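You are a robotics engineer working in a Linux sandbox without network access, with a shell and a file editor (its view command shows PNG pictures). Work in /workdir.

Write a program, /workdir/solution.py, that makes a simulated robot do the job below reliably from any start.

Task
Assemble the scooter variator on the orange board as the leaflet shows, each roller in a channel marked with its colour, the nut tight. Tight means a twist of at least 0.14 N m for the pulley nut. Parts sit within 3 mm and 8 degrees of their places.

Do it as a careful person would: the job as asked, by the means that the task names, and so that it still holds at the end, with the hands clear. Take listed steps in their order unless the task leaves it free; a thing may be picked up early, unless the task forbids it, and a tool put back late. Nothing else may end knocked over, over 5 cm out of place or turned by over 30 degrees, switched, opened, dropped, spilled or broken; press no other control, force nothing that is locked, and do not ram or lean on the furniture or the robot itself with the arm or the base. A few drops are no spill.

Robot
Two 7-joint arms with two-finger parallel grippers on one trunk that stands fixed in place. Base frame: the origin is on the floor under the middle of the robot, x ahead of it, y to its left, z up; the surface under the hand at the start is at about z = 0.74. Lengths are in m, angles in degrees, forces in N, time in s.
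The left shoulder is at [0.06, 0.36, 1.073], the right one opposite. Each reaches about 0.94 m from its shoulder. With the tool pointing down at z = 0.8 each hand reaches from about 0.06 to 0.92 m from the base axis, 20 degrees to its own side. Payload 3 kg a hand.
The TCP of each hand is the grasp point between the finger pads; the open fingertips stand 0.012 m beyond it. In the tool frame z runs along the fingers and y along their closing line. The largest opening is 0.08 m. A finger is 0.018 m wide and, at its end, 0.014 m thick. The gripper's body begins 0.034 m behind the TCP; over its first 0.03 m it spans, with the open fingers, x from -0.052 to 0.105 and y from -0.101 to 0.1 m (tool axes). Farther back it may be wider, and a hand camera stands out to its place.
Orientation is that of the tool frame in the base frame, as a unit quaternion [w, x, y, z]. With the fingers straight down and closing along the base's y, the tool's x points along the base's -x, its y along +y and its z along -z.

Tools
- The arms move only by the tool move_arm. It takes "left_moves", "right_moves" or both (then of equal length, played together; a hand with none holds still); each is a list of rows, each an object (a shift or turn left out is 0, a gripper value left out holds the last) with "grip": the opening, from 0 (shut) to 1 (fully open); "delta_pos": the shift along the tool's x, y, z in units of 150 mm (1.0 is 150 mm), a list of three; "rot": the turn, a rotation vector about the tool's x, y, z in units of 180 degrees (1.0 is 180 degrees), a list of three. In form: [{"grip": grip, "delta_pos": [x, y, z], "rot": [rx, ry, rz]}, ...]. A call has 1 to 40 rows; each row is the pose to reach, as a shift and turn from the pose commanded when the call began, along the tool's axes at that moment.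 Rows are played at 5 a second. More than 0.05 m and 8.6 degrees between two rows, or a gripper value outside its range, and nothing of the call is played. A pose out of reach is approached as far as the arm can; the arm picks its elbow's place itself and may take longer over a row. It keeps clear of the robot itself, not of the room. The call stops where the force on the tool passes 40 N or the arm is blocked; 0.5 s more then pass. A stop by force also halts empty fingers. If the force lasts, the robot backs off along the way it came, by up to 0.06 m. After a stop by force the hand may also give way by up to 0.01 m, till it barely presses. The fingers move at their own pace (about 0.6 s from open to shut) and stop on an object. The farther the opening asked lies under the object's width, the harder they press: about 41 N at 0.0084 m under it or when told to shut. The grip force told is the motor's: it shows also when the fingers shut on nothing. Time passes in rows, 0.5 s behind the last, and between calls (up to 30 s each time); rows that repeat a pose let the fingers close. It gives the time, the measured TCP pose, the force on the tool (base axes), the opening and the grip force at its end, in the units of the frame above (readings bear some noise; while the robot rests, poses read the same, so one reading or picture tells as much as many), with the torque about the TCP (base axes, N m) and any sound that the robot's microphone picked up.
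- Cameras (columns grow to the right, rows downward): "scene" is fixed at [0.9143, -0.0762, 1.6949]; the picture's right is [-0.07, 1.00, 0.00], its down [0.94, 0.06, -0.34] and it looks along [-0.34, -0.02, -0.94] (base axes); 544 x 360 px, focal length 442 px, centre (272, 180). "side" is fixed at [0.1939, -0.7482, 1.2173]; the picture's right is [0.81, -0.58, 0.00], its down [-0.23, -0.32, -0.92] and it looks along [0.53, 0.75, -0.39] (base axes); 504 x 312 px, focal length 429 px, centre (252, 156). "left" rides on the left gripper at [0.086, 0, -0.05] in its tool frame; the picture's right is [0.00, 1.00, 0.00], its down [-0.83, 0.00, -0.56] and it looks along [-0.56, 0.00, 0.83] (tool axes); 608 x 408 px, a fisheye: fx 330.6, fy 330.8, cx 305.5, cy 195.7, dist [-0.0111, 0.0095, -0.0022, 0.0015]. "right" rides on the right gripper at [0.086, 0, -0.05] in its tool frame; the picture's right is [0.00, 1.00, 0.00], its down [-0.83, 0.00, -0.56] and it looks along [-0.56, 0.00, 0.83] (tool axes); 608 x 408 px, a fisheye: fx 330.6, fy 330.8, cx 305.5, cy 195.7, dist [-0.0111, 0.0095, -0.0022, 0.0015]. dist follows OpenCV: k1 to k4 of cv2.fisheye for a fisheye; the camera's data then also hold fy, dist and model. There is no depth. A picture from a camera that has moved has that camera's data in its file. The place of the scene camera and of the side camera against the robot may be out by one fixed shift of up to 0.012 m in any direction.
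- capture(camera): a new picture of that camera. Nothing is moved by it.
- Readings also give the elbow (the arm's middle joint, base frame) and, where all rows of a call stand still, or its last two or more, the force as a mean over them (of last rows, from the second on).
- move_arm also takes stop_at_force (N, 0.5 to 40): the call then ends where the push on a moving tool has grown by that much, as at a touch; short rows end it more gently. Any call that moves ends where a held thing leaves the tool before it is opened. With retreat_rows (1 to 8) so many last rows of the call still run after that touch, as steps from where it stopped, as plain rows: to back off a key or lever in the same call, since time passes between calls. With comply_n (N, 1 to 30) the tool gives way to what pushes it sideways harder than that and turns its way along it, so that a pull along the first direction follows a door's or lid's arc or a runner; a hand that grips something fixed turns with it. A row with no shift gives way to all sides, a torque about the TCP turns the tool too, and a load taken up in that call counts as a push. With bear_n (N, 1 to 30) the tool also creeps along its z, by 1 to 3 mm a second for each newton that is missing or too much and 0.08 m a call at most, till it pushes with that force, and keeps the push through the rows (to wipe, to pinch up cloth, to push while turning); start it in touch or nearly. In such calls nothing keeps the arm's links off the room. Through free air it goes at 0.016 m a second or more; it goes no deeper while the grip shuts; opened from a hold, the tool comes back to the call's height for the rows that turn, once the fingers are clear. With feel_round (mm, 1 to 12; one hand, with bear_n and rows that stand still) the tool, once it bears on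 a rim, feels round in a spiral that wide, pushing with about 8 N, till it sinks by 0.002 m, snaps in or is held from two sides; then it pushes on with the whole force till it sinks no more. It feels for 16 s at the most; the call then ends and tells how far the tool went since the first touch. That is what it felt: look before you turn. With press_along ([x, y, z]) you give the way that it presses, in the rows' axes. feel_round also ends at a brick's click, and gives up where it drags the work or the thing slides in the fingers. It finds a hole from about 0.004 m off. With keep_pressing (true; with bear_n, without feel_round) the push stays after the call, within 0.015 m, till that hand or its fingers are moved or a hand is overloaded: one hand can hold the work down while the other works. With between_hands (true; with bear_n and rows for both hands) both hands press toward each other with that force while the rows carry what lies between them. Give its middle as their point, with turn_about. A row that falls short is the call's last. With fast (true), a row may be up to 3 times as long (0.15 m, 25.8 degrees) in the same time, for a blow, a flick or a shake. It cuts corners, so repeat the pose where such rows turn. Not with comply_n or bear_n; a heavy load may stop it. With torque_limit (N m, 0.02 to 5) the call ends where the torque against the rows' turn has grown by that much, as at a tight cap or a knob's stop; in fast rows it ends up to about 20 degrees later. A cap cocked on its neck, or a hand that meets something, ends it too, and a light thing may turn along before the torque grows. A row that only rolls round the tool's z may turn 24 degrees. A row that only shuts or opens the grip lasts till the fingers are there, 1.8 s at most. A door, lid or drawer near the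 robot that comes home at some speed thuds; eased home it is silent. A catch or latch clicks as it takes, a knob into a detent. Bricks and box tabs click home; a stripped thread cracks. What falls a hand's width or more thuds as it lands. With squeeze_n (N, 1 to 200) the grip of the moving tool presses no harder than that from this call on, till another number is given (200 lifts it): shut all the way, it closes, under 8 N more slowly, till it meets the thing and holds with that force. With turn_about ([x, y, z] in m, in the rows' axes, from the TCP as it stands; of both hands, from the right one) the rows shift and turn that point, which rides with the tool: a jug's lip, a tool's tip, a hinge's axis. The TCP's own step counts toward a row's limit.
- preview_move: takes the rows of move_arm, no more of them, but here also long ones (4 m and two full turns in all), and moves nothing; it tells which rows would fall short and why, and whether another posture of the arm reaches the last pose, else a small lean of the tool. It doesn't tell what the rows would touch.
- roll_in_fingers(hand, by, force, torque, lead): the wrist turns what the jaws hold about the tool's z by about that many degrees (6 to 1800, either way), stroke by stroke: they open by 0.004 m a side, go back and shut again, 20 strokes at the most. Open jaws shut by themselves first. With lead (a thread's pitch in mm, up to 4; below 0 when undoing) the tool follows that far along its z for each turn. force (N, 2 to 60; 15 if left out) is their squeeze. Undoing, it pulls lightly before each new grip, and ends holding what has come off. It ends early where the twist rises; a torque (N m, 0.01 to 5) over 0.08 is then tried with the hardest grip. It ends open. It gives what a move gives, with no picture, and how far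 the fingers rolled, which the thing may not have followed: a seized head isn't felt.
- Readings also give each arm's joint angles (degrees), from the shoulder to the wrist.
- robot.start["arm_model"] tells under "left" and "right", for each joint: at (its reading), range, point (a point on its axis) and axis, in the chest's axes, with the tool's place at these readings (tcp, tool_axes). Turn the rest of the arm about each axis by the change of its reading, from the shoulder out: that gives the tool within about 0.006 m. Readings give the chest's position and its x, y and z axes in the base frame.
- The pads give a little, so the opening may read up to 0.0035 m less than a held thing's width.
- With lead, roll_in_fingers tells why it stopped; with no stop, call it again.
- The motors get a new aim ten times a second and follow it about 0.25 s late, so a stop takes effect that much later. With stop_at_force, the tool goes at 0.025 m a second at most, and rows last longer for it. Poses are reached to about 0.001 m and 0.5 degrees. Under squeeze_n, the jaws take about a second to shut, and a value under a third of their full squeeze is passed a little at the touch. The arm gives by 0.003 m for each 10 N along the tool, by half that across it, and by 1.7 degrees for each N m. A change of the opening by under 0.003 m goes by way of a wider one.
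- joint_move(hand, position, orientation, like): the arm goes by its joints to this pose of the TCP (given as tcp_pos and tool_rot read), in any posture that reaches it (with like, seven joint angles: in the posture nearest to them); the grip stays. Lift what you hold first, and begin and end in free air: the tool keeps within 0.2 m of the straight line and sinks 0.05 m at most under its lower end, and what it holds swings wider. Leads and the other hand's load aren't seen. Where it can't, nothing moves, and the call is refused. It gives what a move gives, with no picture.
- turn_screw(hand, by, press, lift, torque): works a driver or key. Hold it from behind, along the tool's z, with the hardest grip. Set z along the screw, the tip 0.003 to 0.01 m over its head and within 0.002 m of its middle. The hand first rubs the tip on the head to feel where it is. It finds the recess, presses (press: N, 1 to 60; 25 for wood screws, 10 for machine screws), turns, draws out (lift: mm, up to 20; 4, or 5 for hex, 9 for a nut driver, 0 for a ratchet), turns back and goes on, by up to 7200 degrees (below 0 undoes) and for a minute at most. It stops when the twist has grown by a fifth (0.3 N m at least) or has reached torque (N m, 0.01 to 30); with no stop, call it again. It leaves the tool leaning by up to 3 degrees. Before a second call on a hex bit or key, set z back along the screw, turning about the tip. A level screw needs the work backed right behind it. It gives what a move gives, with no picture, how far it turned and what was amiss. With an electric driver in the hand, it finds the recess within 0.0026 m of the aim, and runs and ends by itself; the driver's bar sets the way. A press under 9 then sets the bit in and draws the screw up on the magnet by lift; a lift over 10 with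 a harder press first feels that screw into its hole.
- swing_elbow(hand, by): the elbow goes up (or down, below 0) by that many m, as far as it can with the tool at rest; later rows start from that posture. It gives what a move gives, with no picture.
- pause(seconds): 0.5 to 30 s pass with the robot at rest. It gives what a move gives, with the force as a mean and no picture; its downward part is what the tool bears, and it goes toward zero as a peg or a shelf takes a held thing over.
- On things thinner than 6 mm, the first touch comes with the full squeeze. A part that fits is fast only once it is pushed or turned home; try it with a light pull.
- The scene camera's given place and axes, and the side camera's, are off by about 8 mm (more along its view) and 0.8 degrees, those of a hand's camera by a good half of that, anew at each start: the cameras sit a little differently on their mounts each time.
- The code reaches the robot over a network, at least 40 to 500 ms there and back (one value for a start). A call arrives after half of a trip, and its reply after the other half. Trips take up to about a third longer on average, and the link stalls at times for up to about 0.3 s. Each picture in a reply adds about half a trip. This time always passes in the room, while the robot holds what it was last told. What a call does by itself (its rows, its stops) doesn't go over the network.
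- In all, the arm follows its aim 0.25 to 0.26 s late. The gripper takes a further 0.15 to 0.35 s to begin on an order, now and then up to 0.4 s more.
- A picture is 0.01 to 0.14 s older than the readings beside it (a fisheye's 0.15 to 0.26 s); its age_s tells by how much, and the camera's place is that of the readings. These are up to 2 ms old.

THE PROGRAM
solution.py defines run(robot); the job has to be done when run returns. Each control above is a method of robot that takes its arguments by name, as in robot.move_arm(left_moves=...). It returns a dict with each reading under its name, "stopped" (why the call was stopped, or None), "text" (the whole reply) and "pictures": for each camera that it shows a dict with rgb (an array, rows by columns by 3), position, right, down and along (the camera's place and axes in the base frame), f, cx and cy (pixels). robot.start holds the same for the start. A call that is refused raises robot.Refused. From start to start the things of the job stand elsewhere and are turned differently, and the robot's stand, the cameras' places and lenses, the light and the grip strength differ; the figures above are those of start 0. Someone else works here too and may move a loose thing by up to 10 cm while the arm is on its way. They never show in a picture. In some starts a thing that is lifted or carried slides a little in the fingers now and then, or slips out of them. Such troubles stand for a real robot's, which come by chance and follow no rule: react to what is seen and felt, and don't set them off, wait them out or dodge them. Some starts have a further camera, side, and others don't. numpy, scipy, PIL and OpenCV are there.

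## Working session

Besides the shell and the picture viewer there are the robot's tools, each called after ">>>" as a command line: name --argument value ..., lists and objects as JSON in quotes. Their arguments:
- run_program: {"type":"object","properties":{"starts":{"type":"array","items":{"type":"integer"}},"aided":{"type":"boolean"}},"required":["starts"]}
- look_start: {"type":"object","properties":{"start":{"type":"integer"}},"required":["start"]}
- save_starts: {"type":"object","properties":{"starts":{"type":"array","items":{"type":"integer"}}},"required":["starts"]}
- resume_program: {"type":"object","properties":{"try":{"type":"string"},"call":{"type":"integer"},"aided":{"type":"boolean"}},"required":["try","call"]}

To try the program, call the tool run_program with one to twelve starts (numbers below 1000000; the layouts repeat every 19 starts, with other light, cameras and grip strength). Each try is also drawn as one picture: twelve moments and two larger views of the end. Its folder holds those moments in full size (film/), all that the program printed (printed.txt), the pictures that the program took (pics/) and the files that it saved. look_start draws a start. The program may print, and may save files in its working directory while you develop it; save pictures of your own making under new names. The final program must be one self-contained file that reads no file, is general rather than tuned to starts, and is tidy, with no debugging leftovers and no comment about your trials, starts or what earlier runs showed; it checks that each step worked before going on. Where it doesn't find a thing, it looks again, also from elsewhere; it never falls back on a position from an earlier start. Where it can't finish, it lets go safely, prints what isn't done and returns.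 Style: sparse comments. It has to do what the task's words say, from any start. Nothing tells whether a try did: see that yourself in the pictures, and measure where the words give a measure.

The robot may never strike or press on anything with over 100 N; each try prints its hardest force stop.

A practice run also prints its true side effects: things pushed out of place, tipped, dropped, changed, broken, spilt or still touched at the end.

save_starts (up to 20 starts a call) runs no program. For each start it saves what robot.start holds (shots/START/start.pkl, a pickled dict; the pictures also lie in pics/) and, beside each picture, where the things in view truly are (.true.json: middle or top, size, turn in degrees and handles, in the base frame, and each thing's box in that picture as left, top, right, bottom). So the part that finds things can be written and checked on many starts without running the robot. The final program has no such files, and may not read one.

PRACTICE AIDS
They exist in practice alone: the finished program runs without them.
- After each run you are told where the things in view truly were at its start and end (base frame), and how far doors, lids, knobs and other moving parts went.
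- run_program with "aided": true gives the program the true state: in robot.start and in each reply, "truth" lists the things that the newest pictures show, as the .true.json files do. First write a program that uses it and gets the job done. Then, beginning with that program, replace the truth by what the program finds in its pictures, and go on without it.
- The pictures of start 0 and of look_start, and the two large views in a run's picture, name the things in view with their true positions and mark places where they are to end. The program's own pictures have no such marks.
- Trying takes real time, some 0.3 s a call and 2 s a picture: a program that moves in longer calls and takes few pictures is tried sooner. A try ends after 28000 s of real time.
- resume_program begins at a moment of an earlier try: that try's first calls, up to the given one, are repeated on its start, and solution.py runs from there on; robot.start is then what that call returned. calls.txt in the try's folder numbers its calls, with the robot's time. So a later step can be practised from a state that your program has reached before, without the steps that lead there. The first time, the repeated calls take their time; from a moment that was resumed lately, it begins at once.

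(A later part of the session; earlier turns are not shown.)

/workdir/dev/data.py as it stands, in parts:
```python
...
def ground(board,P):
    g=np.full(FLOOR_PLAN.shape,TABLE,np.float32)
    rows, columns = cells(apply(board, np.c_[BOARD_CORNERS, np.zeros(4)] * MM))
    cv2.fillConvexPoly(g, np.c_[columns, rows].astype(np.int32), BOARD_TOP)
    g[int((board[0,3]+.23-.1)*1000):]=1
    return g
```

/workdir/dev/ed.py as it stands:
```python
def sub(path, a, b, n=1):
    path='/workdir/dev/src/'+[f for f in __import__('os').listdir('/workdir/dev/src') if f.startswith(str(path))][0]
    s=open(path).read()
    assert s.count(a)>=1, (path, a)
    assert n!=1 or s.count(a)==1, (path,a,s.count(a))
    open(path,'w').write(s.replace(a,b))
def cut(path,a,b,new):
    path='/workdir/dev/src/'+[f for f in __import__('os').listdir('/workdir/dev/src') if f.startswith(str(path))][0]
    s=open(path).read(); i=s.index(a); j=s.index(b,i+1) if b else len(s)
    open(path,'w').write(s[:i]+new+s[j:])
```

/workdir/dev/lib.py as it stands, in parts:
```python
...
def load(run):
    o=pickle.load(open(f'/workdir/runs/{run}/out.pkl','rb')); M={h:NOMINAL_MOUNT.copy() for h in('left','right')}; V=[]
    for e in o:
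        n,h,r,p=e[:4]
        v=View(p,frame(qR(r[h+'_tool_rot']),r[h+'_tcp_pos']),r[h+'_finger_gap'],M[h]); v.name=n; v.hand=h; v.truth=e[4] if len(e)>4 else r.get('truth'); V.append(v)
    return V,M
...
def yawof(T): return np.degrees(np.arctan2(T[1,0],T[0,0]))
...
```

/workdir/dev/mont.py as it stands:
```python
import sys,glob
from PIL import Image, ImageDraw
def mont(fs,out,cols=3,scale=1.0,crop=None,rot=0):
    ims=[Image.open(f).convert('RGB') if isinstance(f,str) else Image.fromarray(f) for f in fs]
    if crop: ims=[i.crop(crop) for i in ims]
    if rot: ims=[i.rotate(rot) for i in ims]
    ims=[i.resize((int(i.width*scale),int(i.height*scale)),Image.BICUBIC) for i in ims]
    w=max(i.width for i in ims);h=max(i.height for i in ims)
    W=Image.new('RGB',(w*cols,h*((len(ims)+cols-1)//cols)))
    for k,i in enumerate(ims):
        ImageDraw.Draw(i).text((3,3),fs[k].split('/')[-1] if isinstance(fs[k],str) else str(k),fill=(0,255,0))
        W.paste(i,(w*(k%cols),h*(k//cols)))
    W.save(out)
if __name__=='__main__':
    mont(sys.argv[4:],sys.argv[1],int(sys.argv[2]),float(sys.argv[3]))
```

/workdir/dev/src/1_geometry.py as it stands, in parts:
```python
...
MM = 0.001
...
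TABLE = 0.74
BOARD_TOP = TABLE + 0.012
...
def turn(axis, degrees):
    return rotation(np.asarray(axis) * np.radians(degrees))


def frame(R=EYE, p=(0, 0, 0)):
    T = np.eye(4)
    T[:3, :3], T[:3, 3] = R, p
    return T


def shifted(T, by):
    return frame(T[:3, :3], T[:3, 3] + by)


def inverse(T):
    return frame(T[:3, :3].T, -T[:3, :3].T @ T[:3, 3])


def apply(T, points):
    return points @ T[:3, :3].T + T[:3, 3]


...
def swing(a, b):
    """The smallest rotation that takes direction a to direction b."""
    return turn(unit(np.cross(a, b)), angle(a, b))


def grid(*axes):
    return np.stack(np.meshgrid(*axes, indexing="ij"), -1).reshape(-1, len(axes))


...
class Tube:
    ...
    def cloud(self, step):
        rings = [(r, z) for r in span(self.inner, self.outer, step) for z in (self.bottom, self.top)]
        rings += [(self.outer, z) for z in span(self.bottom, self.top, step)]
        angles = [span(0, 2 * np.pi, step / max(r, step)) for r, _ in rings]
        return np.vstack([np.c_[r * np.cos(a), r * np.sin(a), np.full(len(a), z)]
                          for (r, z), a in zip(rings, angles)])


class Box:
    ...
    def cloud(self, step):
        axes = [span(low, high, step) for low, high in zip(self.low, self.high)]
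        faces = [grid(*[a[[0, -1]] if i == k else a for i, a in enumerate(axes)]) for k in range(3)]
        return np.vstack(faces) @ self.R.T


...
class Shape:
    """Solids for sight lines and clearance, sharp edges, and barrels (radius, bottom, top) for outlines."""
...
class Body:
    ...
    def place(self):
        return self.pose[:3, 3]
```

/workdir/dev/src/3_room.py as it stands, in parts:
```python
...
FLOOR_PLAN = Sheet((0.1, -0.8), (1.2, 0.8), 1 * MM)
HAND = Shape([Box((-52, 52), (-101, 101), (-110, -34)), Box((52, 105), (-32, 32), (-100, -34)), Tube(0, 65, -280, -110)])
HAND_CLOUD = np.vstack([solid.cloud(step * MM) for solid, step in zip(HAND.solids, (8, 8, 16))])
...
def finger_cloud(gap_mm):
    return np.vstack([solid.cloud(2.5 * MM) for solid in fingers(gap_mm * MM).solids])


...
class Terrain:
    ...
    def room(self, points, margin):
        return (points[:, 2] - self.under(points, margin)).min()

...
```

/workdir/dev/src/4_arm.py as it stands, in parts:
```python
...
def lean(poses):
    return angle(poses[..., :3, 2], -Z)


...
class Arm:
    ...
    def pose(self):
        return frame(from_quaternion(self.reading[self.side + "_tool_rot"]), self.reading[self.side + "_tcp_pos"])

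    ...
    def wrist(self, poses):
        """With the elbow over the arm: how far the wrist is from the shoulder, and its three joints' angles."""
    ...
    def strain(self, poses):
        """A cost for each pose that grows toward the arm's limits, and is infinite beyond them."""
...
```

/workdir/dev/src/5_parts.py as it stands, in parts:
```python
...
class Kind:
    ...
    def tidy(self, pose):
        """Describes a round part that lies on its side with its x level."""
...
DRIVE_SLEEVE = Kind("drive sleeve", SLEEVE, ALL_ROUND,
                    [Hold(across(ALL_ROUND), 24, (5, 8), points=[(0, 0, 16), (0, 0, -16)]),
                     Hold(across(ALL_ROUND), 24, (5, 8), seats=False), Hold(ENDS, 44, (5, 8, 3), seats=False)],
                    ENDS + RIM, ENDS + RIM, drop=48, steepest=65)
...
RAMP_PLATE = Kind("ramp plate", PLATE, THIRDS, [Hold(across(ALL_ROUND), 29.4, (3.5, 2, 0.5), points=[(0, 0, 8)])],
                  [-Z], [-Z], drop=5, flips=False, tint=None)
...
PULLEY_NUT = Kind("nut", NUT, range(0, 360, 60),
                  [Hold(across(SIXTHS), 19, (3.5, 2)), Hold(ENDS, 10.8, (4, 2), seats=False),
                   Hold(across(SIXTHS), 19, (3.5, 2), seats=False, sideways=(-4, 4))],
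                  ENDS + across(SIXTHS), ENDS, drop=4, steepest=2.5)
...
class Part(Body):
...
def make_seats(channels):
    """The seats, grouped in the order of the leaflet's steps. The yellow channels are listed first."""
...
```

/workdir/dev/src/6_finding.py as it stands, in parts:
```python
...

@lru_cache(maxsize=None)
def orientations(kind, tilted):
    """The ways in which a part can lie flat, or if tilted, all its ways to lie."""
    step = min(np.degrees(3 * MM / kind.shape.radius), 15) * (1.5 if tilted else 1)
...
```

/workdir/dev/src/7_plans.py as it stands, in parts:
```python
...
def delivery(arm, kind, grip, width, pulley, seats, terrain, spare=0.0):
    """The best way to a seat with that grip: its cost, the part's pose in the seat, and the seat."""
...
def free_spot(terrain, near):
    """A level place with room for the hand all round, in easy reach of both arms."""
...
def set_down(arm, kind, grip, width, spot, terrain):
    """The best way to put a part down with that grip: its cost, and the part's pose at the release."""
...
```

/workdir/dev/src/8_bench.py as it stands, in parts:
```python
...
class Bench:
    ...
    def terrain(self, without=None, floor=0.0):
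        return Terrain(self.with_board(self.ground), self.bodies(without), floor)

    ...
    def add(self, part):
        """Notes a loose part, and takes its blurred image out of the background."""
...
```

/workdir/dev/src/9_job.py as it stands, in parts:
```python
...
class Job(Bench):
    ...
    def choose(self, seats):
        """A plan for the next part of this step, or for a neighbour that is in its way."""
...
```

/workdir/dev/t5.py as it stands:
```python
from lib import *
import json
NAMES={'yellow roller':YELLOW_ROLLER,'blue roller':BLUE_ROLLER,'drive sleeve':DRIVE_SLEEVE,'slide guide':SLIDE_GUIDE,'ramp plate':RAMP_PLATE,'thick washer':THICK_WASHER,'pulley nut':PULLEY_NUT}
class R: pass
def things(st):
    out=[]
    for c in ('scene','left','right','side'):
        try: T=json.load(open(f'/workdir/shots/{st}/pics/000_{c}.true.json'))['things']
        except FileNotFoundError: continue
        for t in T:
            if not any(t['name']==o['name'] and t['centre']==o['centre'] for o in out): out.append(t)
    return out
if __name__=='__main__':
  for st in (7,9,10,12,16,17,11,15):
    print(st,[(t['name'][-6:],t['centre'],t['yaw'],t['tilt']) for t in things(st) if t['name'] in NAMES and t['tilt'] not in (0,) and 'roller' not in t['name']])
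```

View /workdir/pics/a.png

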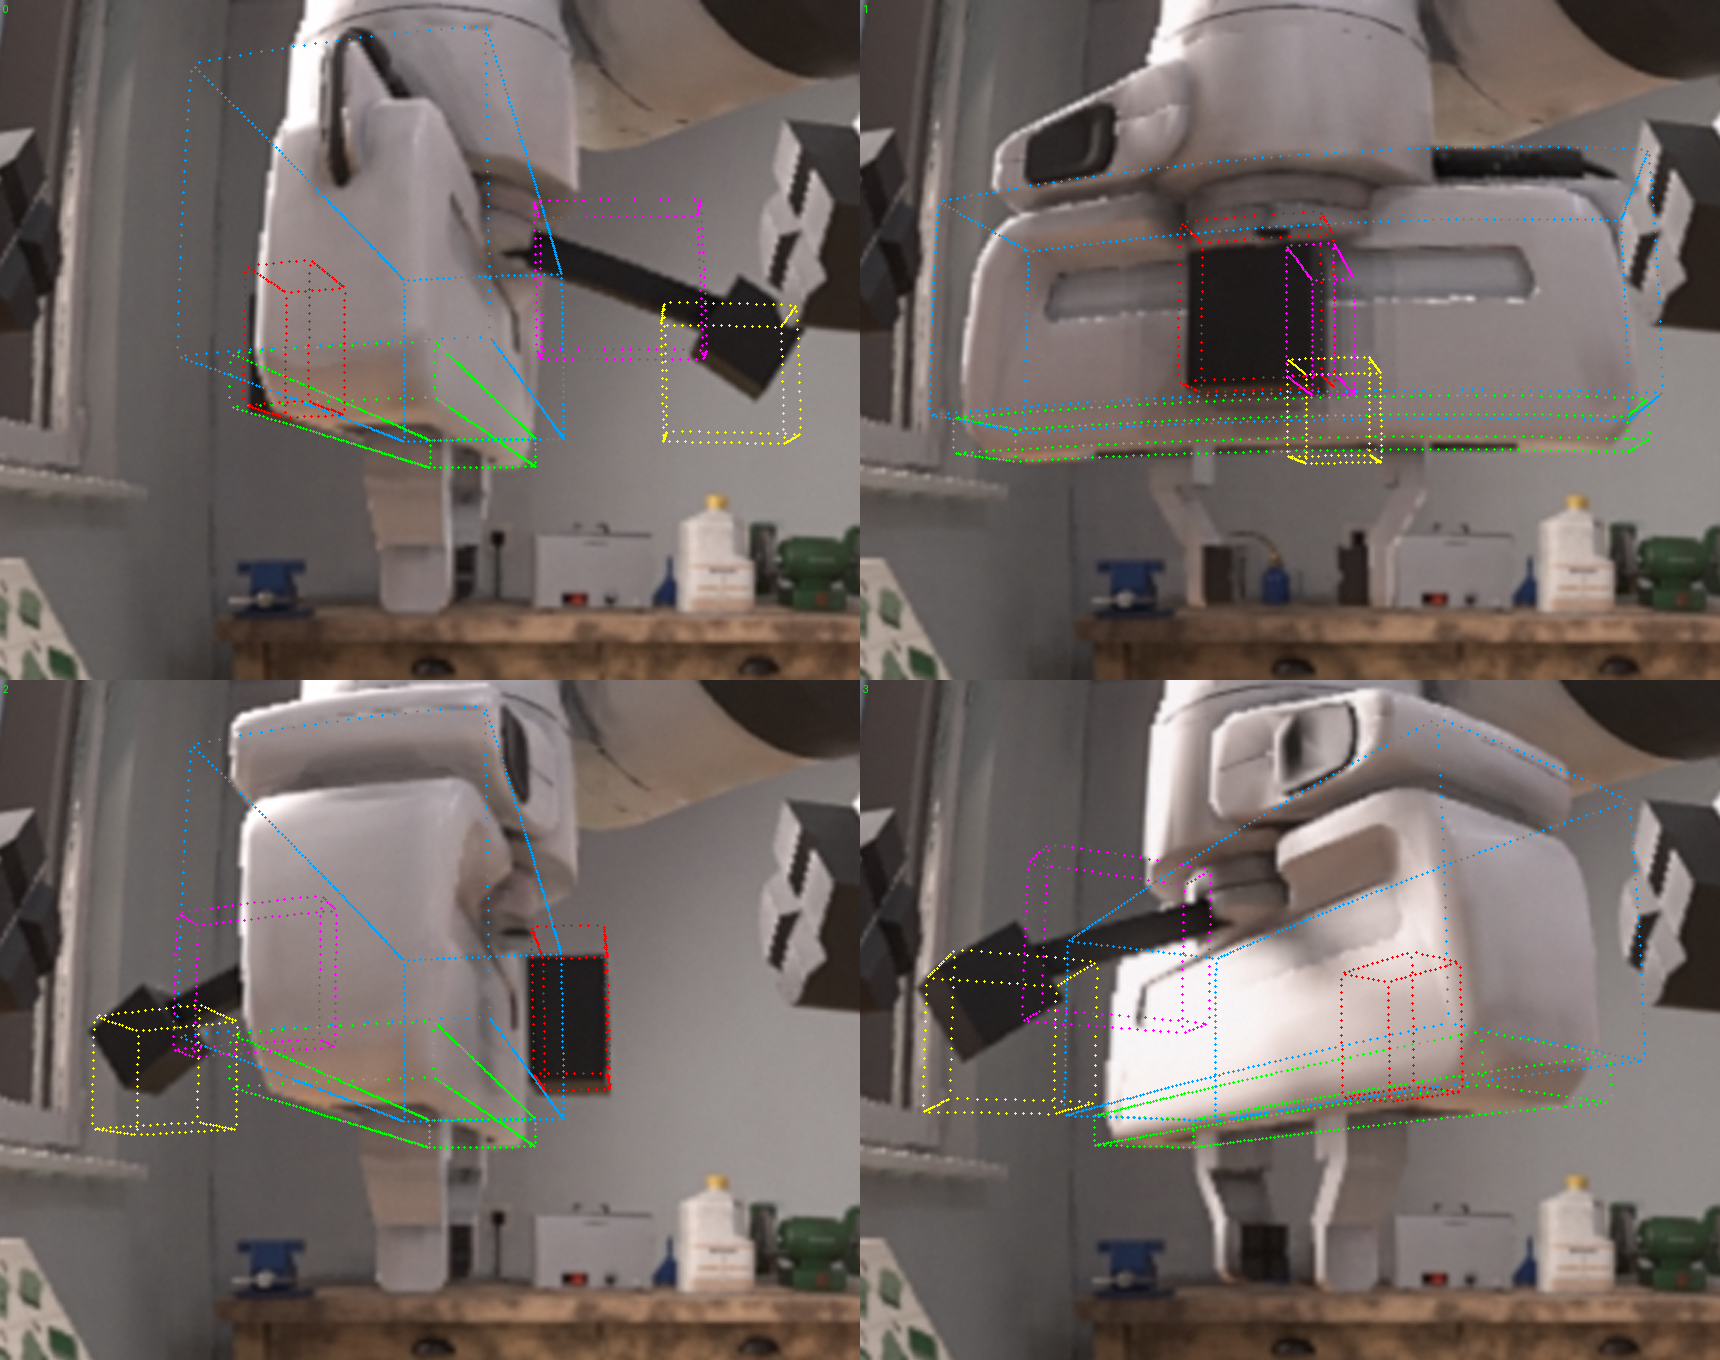

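```bash
cd /workdir/dev && python3 - <<'EOF'
from ed import *
cut(3,'HAND = Shape(','''

@lru_cache''','''HAND = [Box((-22, 22), (-101, 101), (-60, -34)), Box((-32, 32), (-103, 103), (-150, -60)),
        Box((-52, -32), (-19, 19), (-85, -45)), Box((32, 105), (-15, 15), (-100, -45)), Tube(0, 65, -280, -110)]
HAND_CLOUD = np.vstack([solid.cloud(step * MM) for solid, step in zip(HAND, (8, 12, 8, 8, 16))])
''')
EOF
python3 -c "
from t5 import *
for t in things(9): print(t['name'],t['centre'],t.get('size'),t.get('yaw'),t.get('tilt'))" | grep -v "green\|roller" | cut -c1-150
cat > sim1.py <<'EOF'
from lib import *
from t5 import things,NAMES
def part_of(t):
    k=NAMES[t['name']]; c=np.array(t['centre']); R=turn(Z,t['yaw']+(30 if k is RAMP_PLATE else 0))
    if k is RAMP_PLATE: c[2]-=.0065
    if t['tilt']>60: R=R@turn(X,90)
    return Part(k,k.tidy(frame(R,c)))
def world(st):
    class R: start=pickle.load(open(f'/workdir/shots/{st}/start.pkl','rb'))
    b=Job(R); T=things(st)
    for a in b.arms: a.aim=a.rest
    for t in T:
        if t['name'] in NAMES: b.loose.append(part_of(t))
        if t['name']=='variator pulley': b.pulley=frame(turn(Z,t['yaw']+270),np.array(t['centre'])-.052*Z)
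        if t['name']=='thick washer': b.board=frame(EYE,(t['centre'][0]+.085,t['centre'][1]+.19,BOARD_TOP))
    g=grid(FLOOR_PLAN.xs,FLOOR_PLAN.ys).reshape(*FLOOR_PLAN.shape,2); B=b.board[:2,3]
    lf=[t for t in T if 'leaflet' in t['name'] or 'card' in t['name'] or 'sheet' in t['name']]; lf=[t for t in lf if abs(t['centre'][1]-B[1])<.2]
    c=lf[0]['centre'][:2] if lf else B+(.27,0)
    h=(g[...,0]-(c[0]-.096)+.008)*1.37; b.ground[:]=np.where((np.abs(g[...,1]-c[1])<.225)&(h>.032),TABLE+np.minimum(h,.27),TABLE)
    d=np.hypot((g[...,0]-B[0]-.128)/.11,(g[...,1]-B[1]-.40)/.085); b.ground[:]=np.maximum(b.ground,np.where(d<1,TABLE+.11*np.minimum(1,np.sqrt(np.maximum(1-d*d,0))*1.6+.3),TABLE))
    L=b.loose; b.loose=[]
    for p in L: b.add(p)
    b.steps=make_seats([330,90,210,30,150,270]); return b
def play(b):
    out=[]
    for step in b.steps:
        for n in range(10):
            seats=[s for s in step if not s.filled]
            if not seats: break
            try: p=b.choose(seats)
            except Trouble as e: out.append(f'FAIL {step[0].kind.name} {e.place*1000}'); b.loose.remove([q for q in b.loose if q.kind is step[0].kind][0]); seats[0].filled=True; continue
            b.loose.remove(p.part); k=p.part.kind; seat=None; held=inverse(p.grip)
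            if k is step[0].kind and (k is not PULLEY_NUT or abs(held[0,3])<1.8*MM): _,goal,seat=delivery(p.arm,k,p.grip,p.width,b.pulley,seats,b.terrain())
            tag=f"{k.name.split()[0][0] if 'roller' in k.name else k.name.split()[-1][:2]}{p.arm.side[0].upper()}{lean(p.part.pose@p.grip):.0f}/{p.cost:.0f}"+('!' if p.opening-p.width<.006 else '')
            if seat: seat.filled=True; out.append(tag)
            else:
                T=b.terrain(); s=free_spot(T,p.part.place); _,goal=set_down(p.arm,k,p.grip,p.width,s,T)
                if goal is None: out.append('NOSET'); goal=shifted(p.part.pose,(s-p.part.place)*(1,1,0))
                f=k.faces[(k.faces@-goal[2,:3]).argmax()]; goal=frame(swing(goal[:3,:3]@f,-Z)@goal[:3,:3],goal[:3,3]); goal=shifted(goal,(s[2]-apply(goal,k.shape.sparse_cloud)[:,2].min())*Z)
                b.loose.append(Part(k,k.tidy(goal))); out.append('STAGE:'+tag)
        else: out.append('LOOP')
    return out
if __name__=='__main__':
    for st in map(int,sys.argv[1:]):
        t=time.time(); print(st,*play(world(st)),f'{time.time()-t:.0f}s',flush=True)
EOF
python3 sim1.py 0 1 2 3 4 5 6 7 8 9 > o1.txt 2>&1 & python3 sim1.py 10 11 12 13 14 15 16 17 18 > o2.txt 2>&1; wait; cat o1.txt o2.txt
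```

```text
variator pulley [0.553, 0.027, 0.802] [0.135, 0.13, 0.104] -177.0 2
slide guide [0.729, 0.191, 0.759] [0.013, 0.015, 0.015] -8.0 0
slide guide [0.789, 0.238, 0.759] [0.013, 0.015, 0.015] 36.0 0
slide guide [0.555, 0.269, 0.759] [0.013, 0.015, 0.015] 36.0 0
drive sleeve [0.513, -0.28, 0.752] [0.024, 0.024, 0.044] 88.0 90
ramp plate [0.739, -0.087, 0.758] [0.118, 0.117, 0.013] -148.0 0
thick washer [0.595, -0.195, 0.762] [0.029, 0.029, 0.003] -90.0 0
pulley nut [0.665, -0.351, 0.745] [0.022, 0.019, 0.011] -41.0 0
orange job board [0.68, -0.005, 0.753] [0.58, 0.27, 0.026] -90.0 0
orange t-shirt [0.808, 0.397, 0.784] None None None
0 yR0/1 yR10/2 yR10/2 bR20/2 bR20/4 STAGE:bL10/0 bR0/1 slR0/2 guR0/0 guR0/0 FAIL slide guide [ 857. -161.  759.] plR0/0 waR0/1 nuR0/0 19s
1 yR0/1 yR0/1 yL0/2 bL0/2 bR20/2 STAGE:guL0/0 STAGE:bL0/0 bR0/1 slR0/2 guR0/0 guR0/0 STAGE:guL0/0 guL0/2 plR0/0 waR0/1 nuR0/0 18s
2 yL0/1 yL0/1 yR20/2 bL0/1 bL0/1 STAGE:bL10/1 bR0/1 slR0/2 guL0/0 guR10/1 guL10/6! plR0/0 waR0/1 nuR0/0 16s
3 yL0/1 yL0/1 STAGE:yL10/0 yL10/2 bL0/1 bL0/1 bL0/1 slR0/2 guR10/0 guR10/2 STAGE:guR0/2 guR0/0 plR0/0 waR0/1 nuR0/0 16s
4 yL0/1 yR10/1 yL0/2 bL0/1 bL0/2 bL0/2 slR10/2 STAGE:guL0/0 guL0/0 STAGE:guL10/2 guR10/0 STAGE:guL0/2 guL10/2 plR10/1 waR10/1 nuR0/1 16s
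5 yL0/1 yL0/1 yL0/2 bL0/1 bL0/1 bL10/2 slR10/3 guR10/2 guL0/2 FAIL slide guide [885. 166. 747.] plR0/0 waR0/1 nuR0/0 9s
6 yR0/1 yR0/1 yR20/2 bR10/1 bR20/2 bL10/3 slR0/2 guR0/0 guL10/1 STAGE:guL40/9 guR10/1 plR0/0 waR0/1 nuR0/1 9s
7 yL0/1 yL0/1 yL0/1 bL0/1 bL0/1 STAGE:bL0/0 bR0/1 slL0/2 STAGE:guL10/0 guR0/0 FAIL slide guide [792.  67. 759.] FAIL slide guide [833. -56. 747.] plL0/0 waR0/1 nuR0/0 14s
8 yL0/1 yL0/1 yL0/1 bL0/1 bL0/1 bL30/6 slL0/2 guL0/0 STAGE:guL10/0 guL0/1 FAIL slide guide [831. 391. 747.] plL10/1 waL0/1 nuL0/0 13s
9 yL0/1 yL30/3 STAGE:yL20/2 yR0/1 bL0/1 bL0/1 bL10/2 slL30/13 guL0/0 guL0/0 guL20/4 plR0/0 waR0/1 nuR0/0 10s
10 yL0/1 yL0/1 yR30/3 bL0/1 bL0/1 STAGE:bL10/0 bR0/1 STAGE:slL30/5 slL30/13 guL0/0 STAGE:guL10/2 guL10/1 FAIL slide guide [753. 102. 759.] plR0/0 waR0/1 nuR0/0 25s
11 yL0/1 yL0/1 STAGE:yL0/0 yL0/1 bL0/1 bL0/1 STAGE:bL0/0 bL0/1 slL0/2 guL0/2 guL20/6 STAGE:guR10/1 guL0/0 plR10/2 waL0/1 STAGE:nuL10/1 nuL0/0 16s
12 yR0/1 yL0/1 yL0/2 bL0/1 bR10/2 bL0/2 slR0/2 guL0/0 guR10/2 FAIL slide guide [656. 297. 747.] plR0/0 waR0/1 nuR0/0 11s
13 yL0/1 yL0/2 yR0/2 bL0/1 bL0/2 bL20/4 slR10/3 guL0/1 guL10/2 STAGE:guR0/0 guR20/6 plL10/1 waR10/1 nuR0/2 10s
14 yL0/1 yL0/1 STAGE:yL10/0 yL0/2 bL0/1 bL0/1 bL20/3 slL20/5 guL0/0 guL20/4 STAGE:guL0/3 guL10/1 plR0/0 waR0/1 nuL0/0 10s
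15 yL0/1 yL0/1 yL20/2 bL0/1 bL0/1 bL0/1 slR0/2 guL10/0 guL20/2 STAGE:guR40/8 guL0/0 plR0/0 waR0/1 nuR0/0 9s
16 yL0/1 yL0/1 yL10/2 bL0/1 bL0/1 bL10/2 slL40/13 guL0/0 guL0/0 STAGE:guL0/2 guR0/0 plR10/1 waR0/1 nuR0/0 9s
17 yL0/1 yL0/1 yL0/1 bL0/1 bL10/1 bL10/2 slR0/2 guL0/0 STAGE:guL0/10 STAGE:guL30/6 guL0/1 FAIL slide guide [803. 152. 747.] plR0/0 waR0/1 STAGE:nuR0/3! nuR0/0 27s
18 yL0/1 yL0/1 yL0/1 bL0/1 bL0/1 bR30/4 slR0/2 guL0/0 guL0/1 FAIL slide guide [786. 254. 747.] plR0/0 waR0/1 nuL0/0 12s
```

```bash
cd /workdir/dev && cat > u12.py <<'EOF'
from sim1 import *
for st,xy in ((0,(857,-161)),(5,(885,166)),(7,(792,67)),(7,(833,-56)),(8,(831,391)),(10,(753,102)),(12,(656,297)),(17,(803,152)),(18,(786,254))):
    b=world(st); b.loose=[p for p in b.loose if 'roller' not in p.kind.name and p.kind is not DRIVE_SLEEVE]
    part=min(b.loose,key=lambda p:np.linalg.norm(p.place[:2]*1000-xy)); T=b.terrain(without=part)
    print(st,'rel board',(part.place-b.board[:3,3])*1000,'rel pulley',(part.place-b.pulley[:3,3])*1000,'yaw',round(yawof(part.pose)),'z-axis',part.pose[:3,2])
    grips,widths,costs,seats=part.kind.grips; tools=part.pose@grips; ok=(lean(tools)<58)&(np.abs(tools[:,2,1])<.6)
    tips=np.array([T.room(apply(t,finger_cloud(round((w+.0045)/MM))),1) for t,w in zip(tools[ok],widths[ok])])>.6*MM
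    body=np.array([T.room(apply(t,HAND_CLOUD),6)-.004 for t in tools[ok]])>.6*MM
    for a in b.arms:
        r=np.isfinite(a.strain(tools[ok])); print('   ',a.side,ok.sum(),'reach',r.sum(),'tips',tips.sum(),'body',body.sum(),'tips&body',(tips&body).sum(),'all',(r&tips&body).sum(),'min stretch',a.wrist(tools[ok][tips&body])[0].min() if (tips&body).any() else None)
EOF
python3 u12.py
```

```text
0 rel board [127. -56.   7.] rel pulley [106. -59.   7.] yaw 127 z-axis [0. 0. 1.]
    left 1716 reach 0 tips 852 body 1 tips&body 1 all 0 min stretch 0.9262653423565811
    right 1716 reach 221 tips 852 body 1 tips&body 1 all 0 min stretch 0.8125541770839887
5 rel board [155. 271.  -5.] rel pulley [324. 268.   0.] yaw -136 z-axis [0. 0. 1.]
    left 1716 reach 131 tips 132 body 0 tips&body 0 all 0 min stretch None
    right 1716 reach 0 tips 132 body 0 tips&body 0 all 0 min stretch None
7 rel board [112.  22.   7.] rel pulley [90. 33.  7.] yaw 2 z-axis [0. 0. 1.]
    left 1716 reach 479 tips 354 body 8 tips&body 7 all 0 min stretch 0.797146197604595
    right 1716 reach 171 tips 354 body 8 tips&body 7 all 0 min stretch 0.8499378243571318
7 rel board [ 153. -101.   -5.] rel pulley [131. -90.  -5.] yaw -97 z-axis [-0.99  0.12  0.  ]
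    left 1188 reach 23 tips 146 body 4 tips&body 0 all 0 min stretch None
    right 1188 reach 181 tips 146 body 4 tips&body 0 all 0 min stretch None
8 rel board [151. 296.  -5.] rel pulley [ 93. 307.  -5.] yaw -19 z-axis [0. 0. 1.]
    left 1716 reach 601 tips 6 body 0 tips&body 0 all 0 min stretch None
    right 1716 reach 0 tips 6 body 0 tips&body 0 all 0 min stretch None
10 rel board [123.   7.   7.] rel pulley [123.   7.   7.] yaw -23 z-axis [0. 0. 1.]
    left 1716 reach 876 tips 852 body 14 tips&body 12 all 0 min stretch 0.7232324986532614
    right 1716 reach 209 tips 852 body 14 tips&body 12 all 0 min stretch 0.7909115173034614
12 rel board [-24. 302.  -5.] rel pulley [-33. 387.  -5.] yaw 114 z-axis [0.91 0.41 0.  ]
    left 1188 reach 608 tips 0 body 83 tips&body 0 all 0 min stretch None
    right 1188 reach 0 tips 0 body 83 tips&body 0 all 0 min stretch None
17 rel board [173. 257.  -5.] rel pulley [351. 255.   0.] yaw -144 z-axis [0. 0. 1.]
    left 1716 reach 547 tips 636 body 0 tips&body 0 all 0 min stretch None
    right 1716 reach 0 tips 636 body 0 tips&body 0 all 0 min stretch None
18 rel board [156. 259.  -5.] rel pulley [ 82. 243.  -5.] yaw 73 z-axis [0. 0. 1.]
    left 1716 reach 793 tips 278 body 2 tips&body 0 all 0 min stretch None
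    right 1716 reach 0 tips 278 body 2 tips&body 0 all 0 min stretch None
```

```bash
cd /workdir; ls dev dev/src; wc -l dev/src/*
```

```text
dev:
base0.py
build.sh
cal007.pkl
cal017.pkl
data.py
ed.py
fits_close.pkl
fits_far.pkl
hook.py
lib.py
m1.py
m2.py
m3.py
m4.py
m5.py
m6.py
meas.py
mk.py
mont.py
o1.txt
o2.txt
p.out
r1.pkl
r2.pkl
run1.py
run2.py
run3.py
sim1.py
spots.pkl
src
src_v1
t1.py
t10.py
t11.py
t12.py
t13.py
t2.py
t3.py
t4.py
t5.py
t6.py
t7.py
t8.py
t9.py
u1.py
u10.py
u11.py
u12.py
u2.py
u3.py
u4.py
u5.py
u6.py
u7.py
u8.py
u9.py

dev/src:
1_geometry.py
2_vision.py
3_room.py
4_arm.py
5_parts.py
6_finding.py
7_plans.py
8_bench.py
9_job.py
  304 dev/src/1_geometry.py
  305 dev/src/2_vision.py
   92 dev/src/3_room.py
  201 dev/src/4_arm.py
  119 dev/src/5_parts.py
  127 dev/src/6_finding.py
  135 dev/src/7_plans.py
  290 dev/src/8_bench.py
  304 dev/src/9_job.py
 1877 total
```

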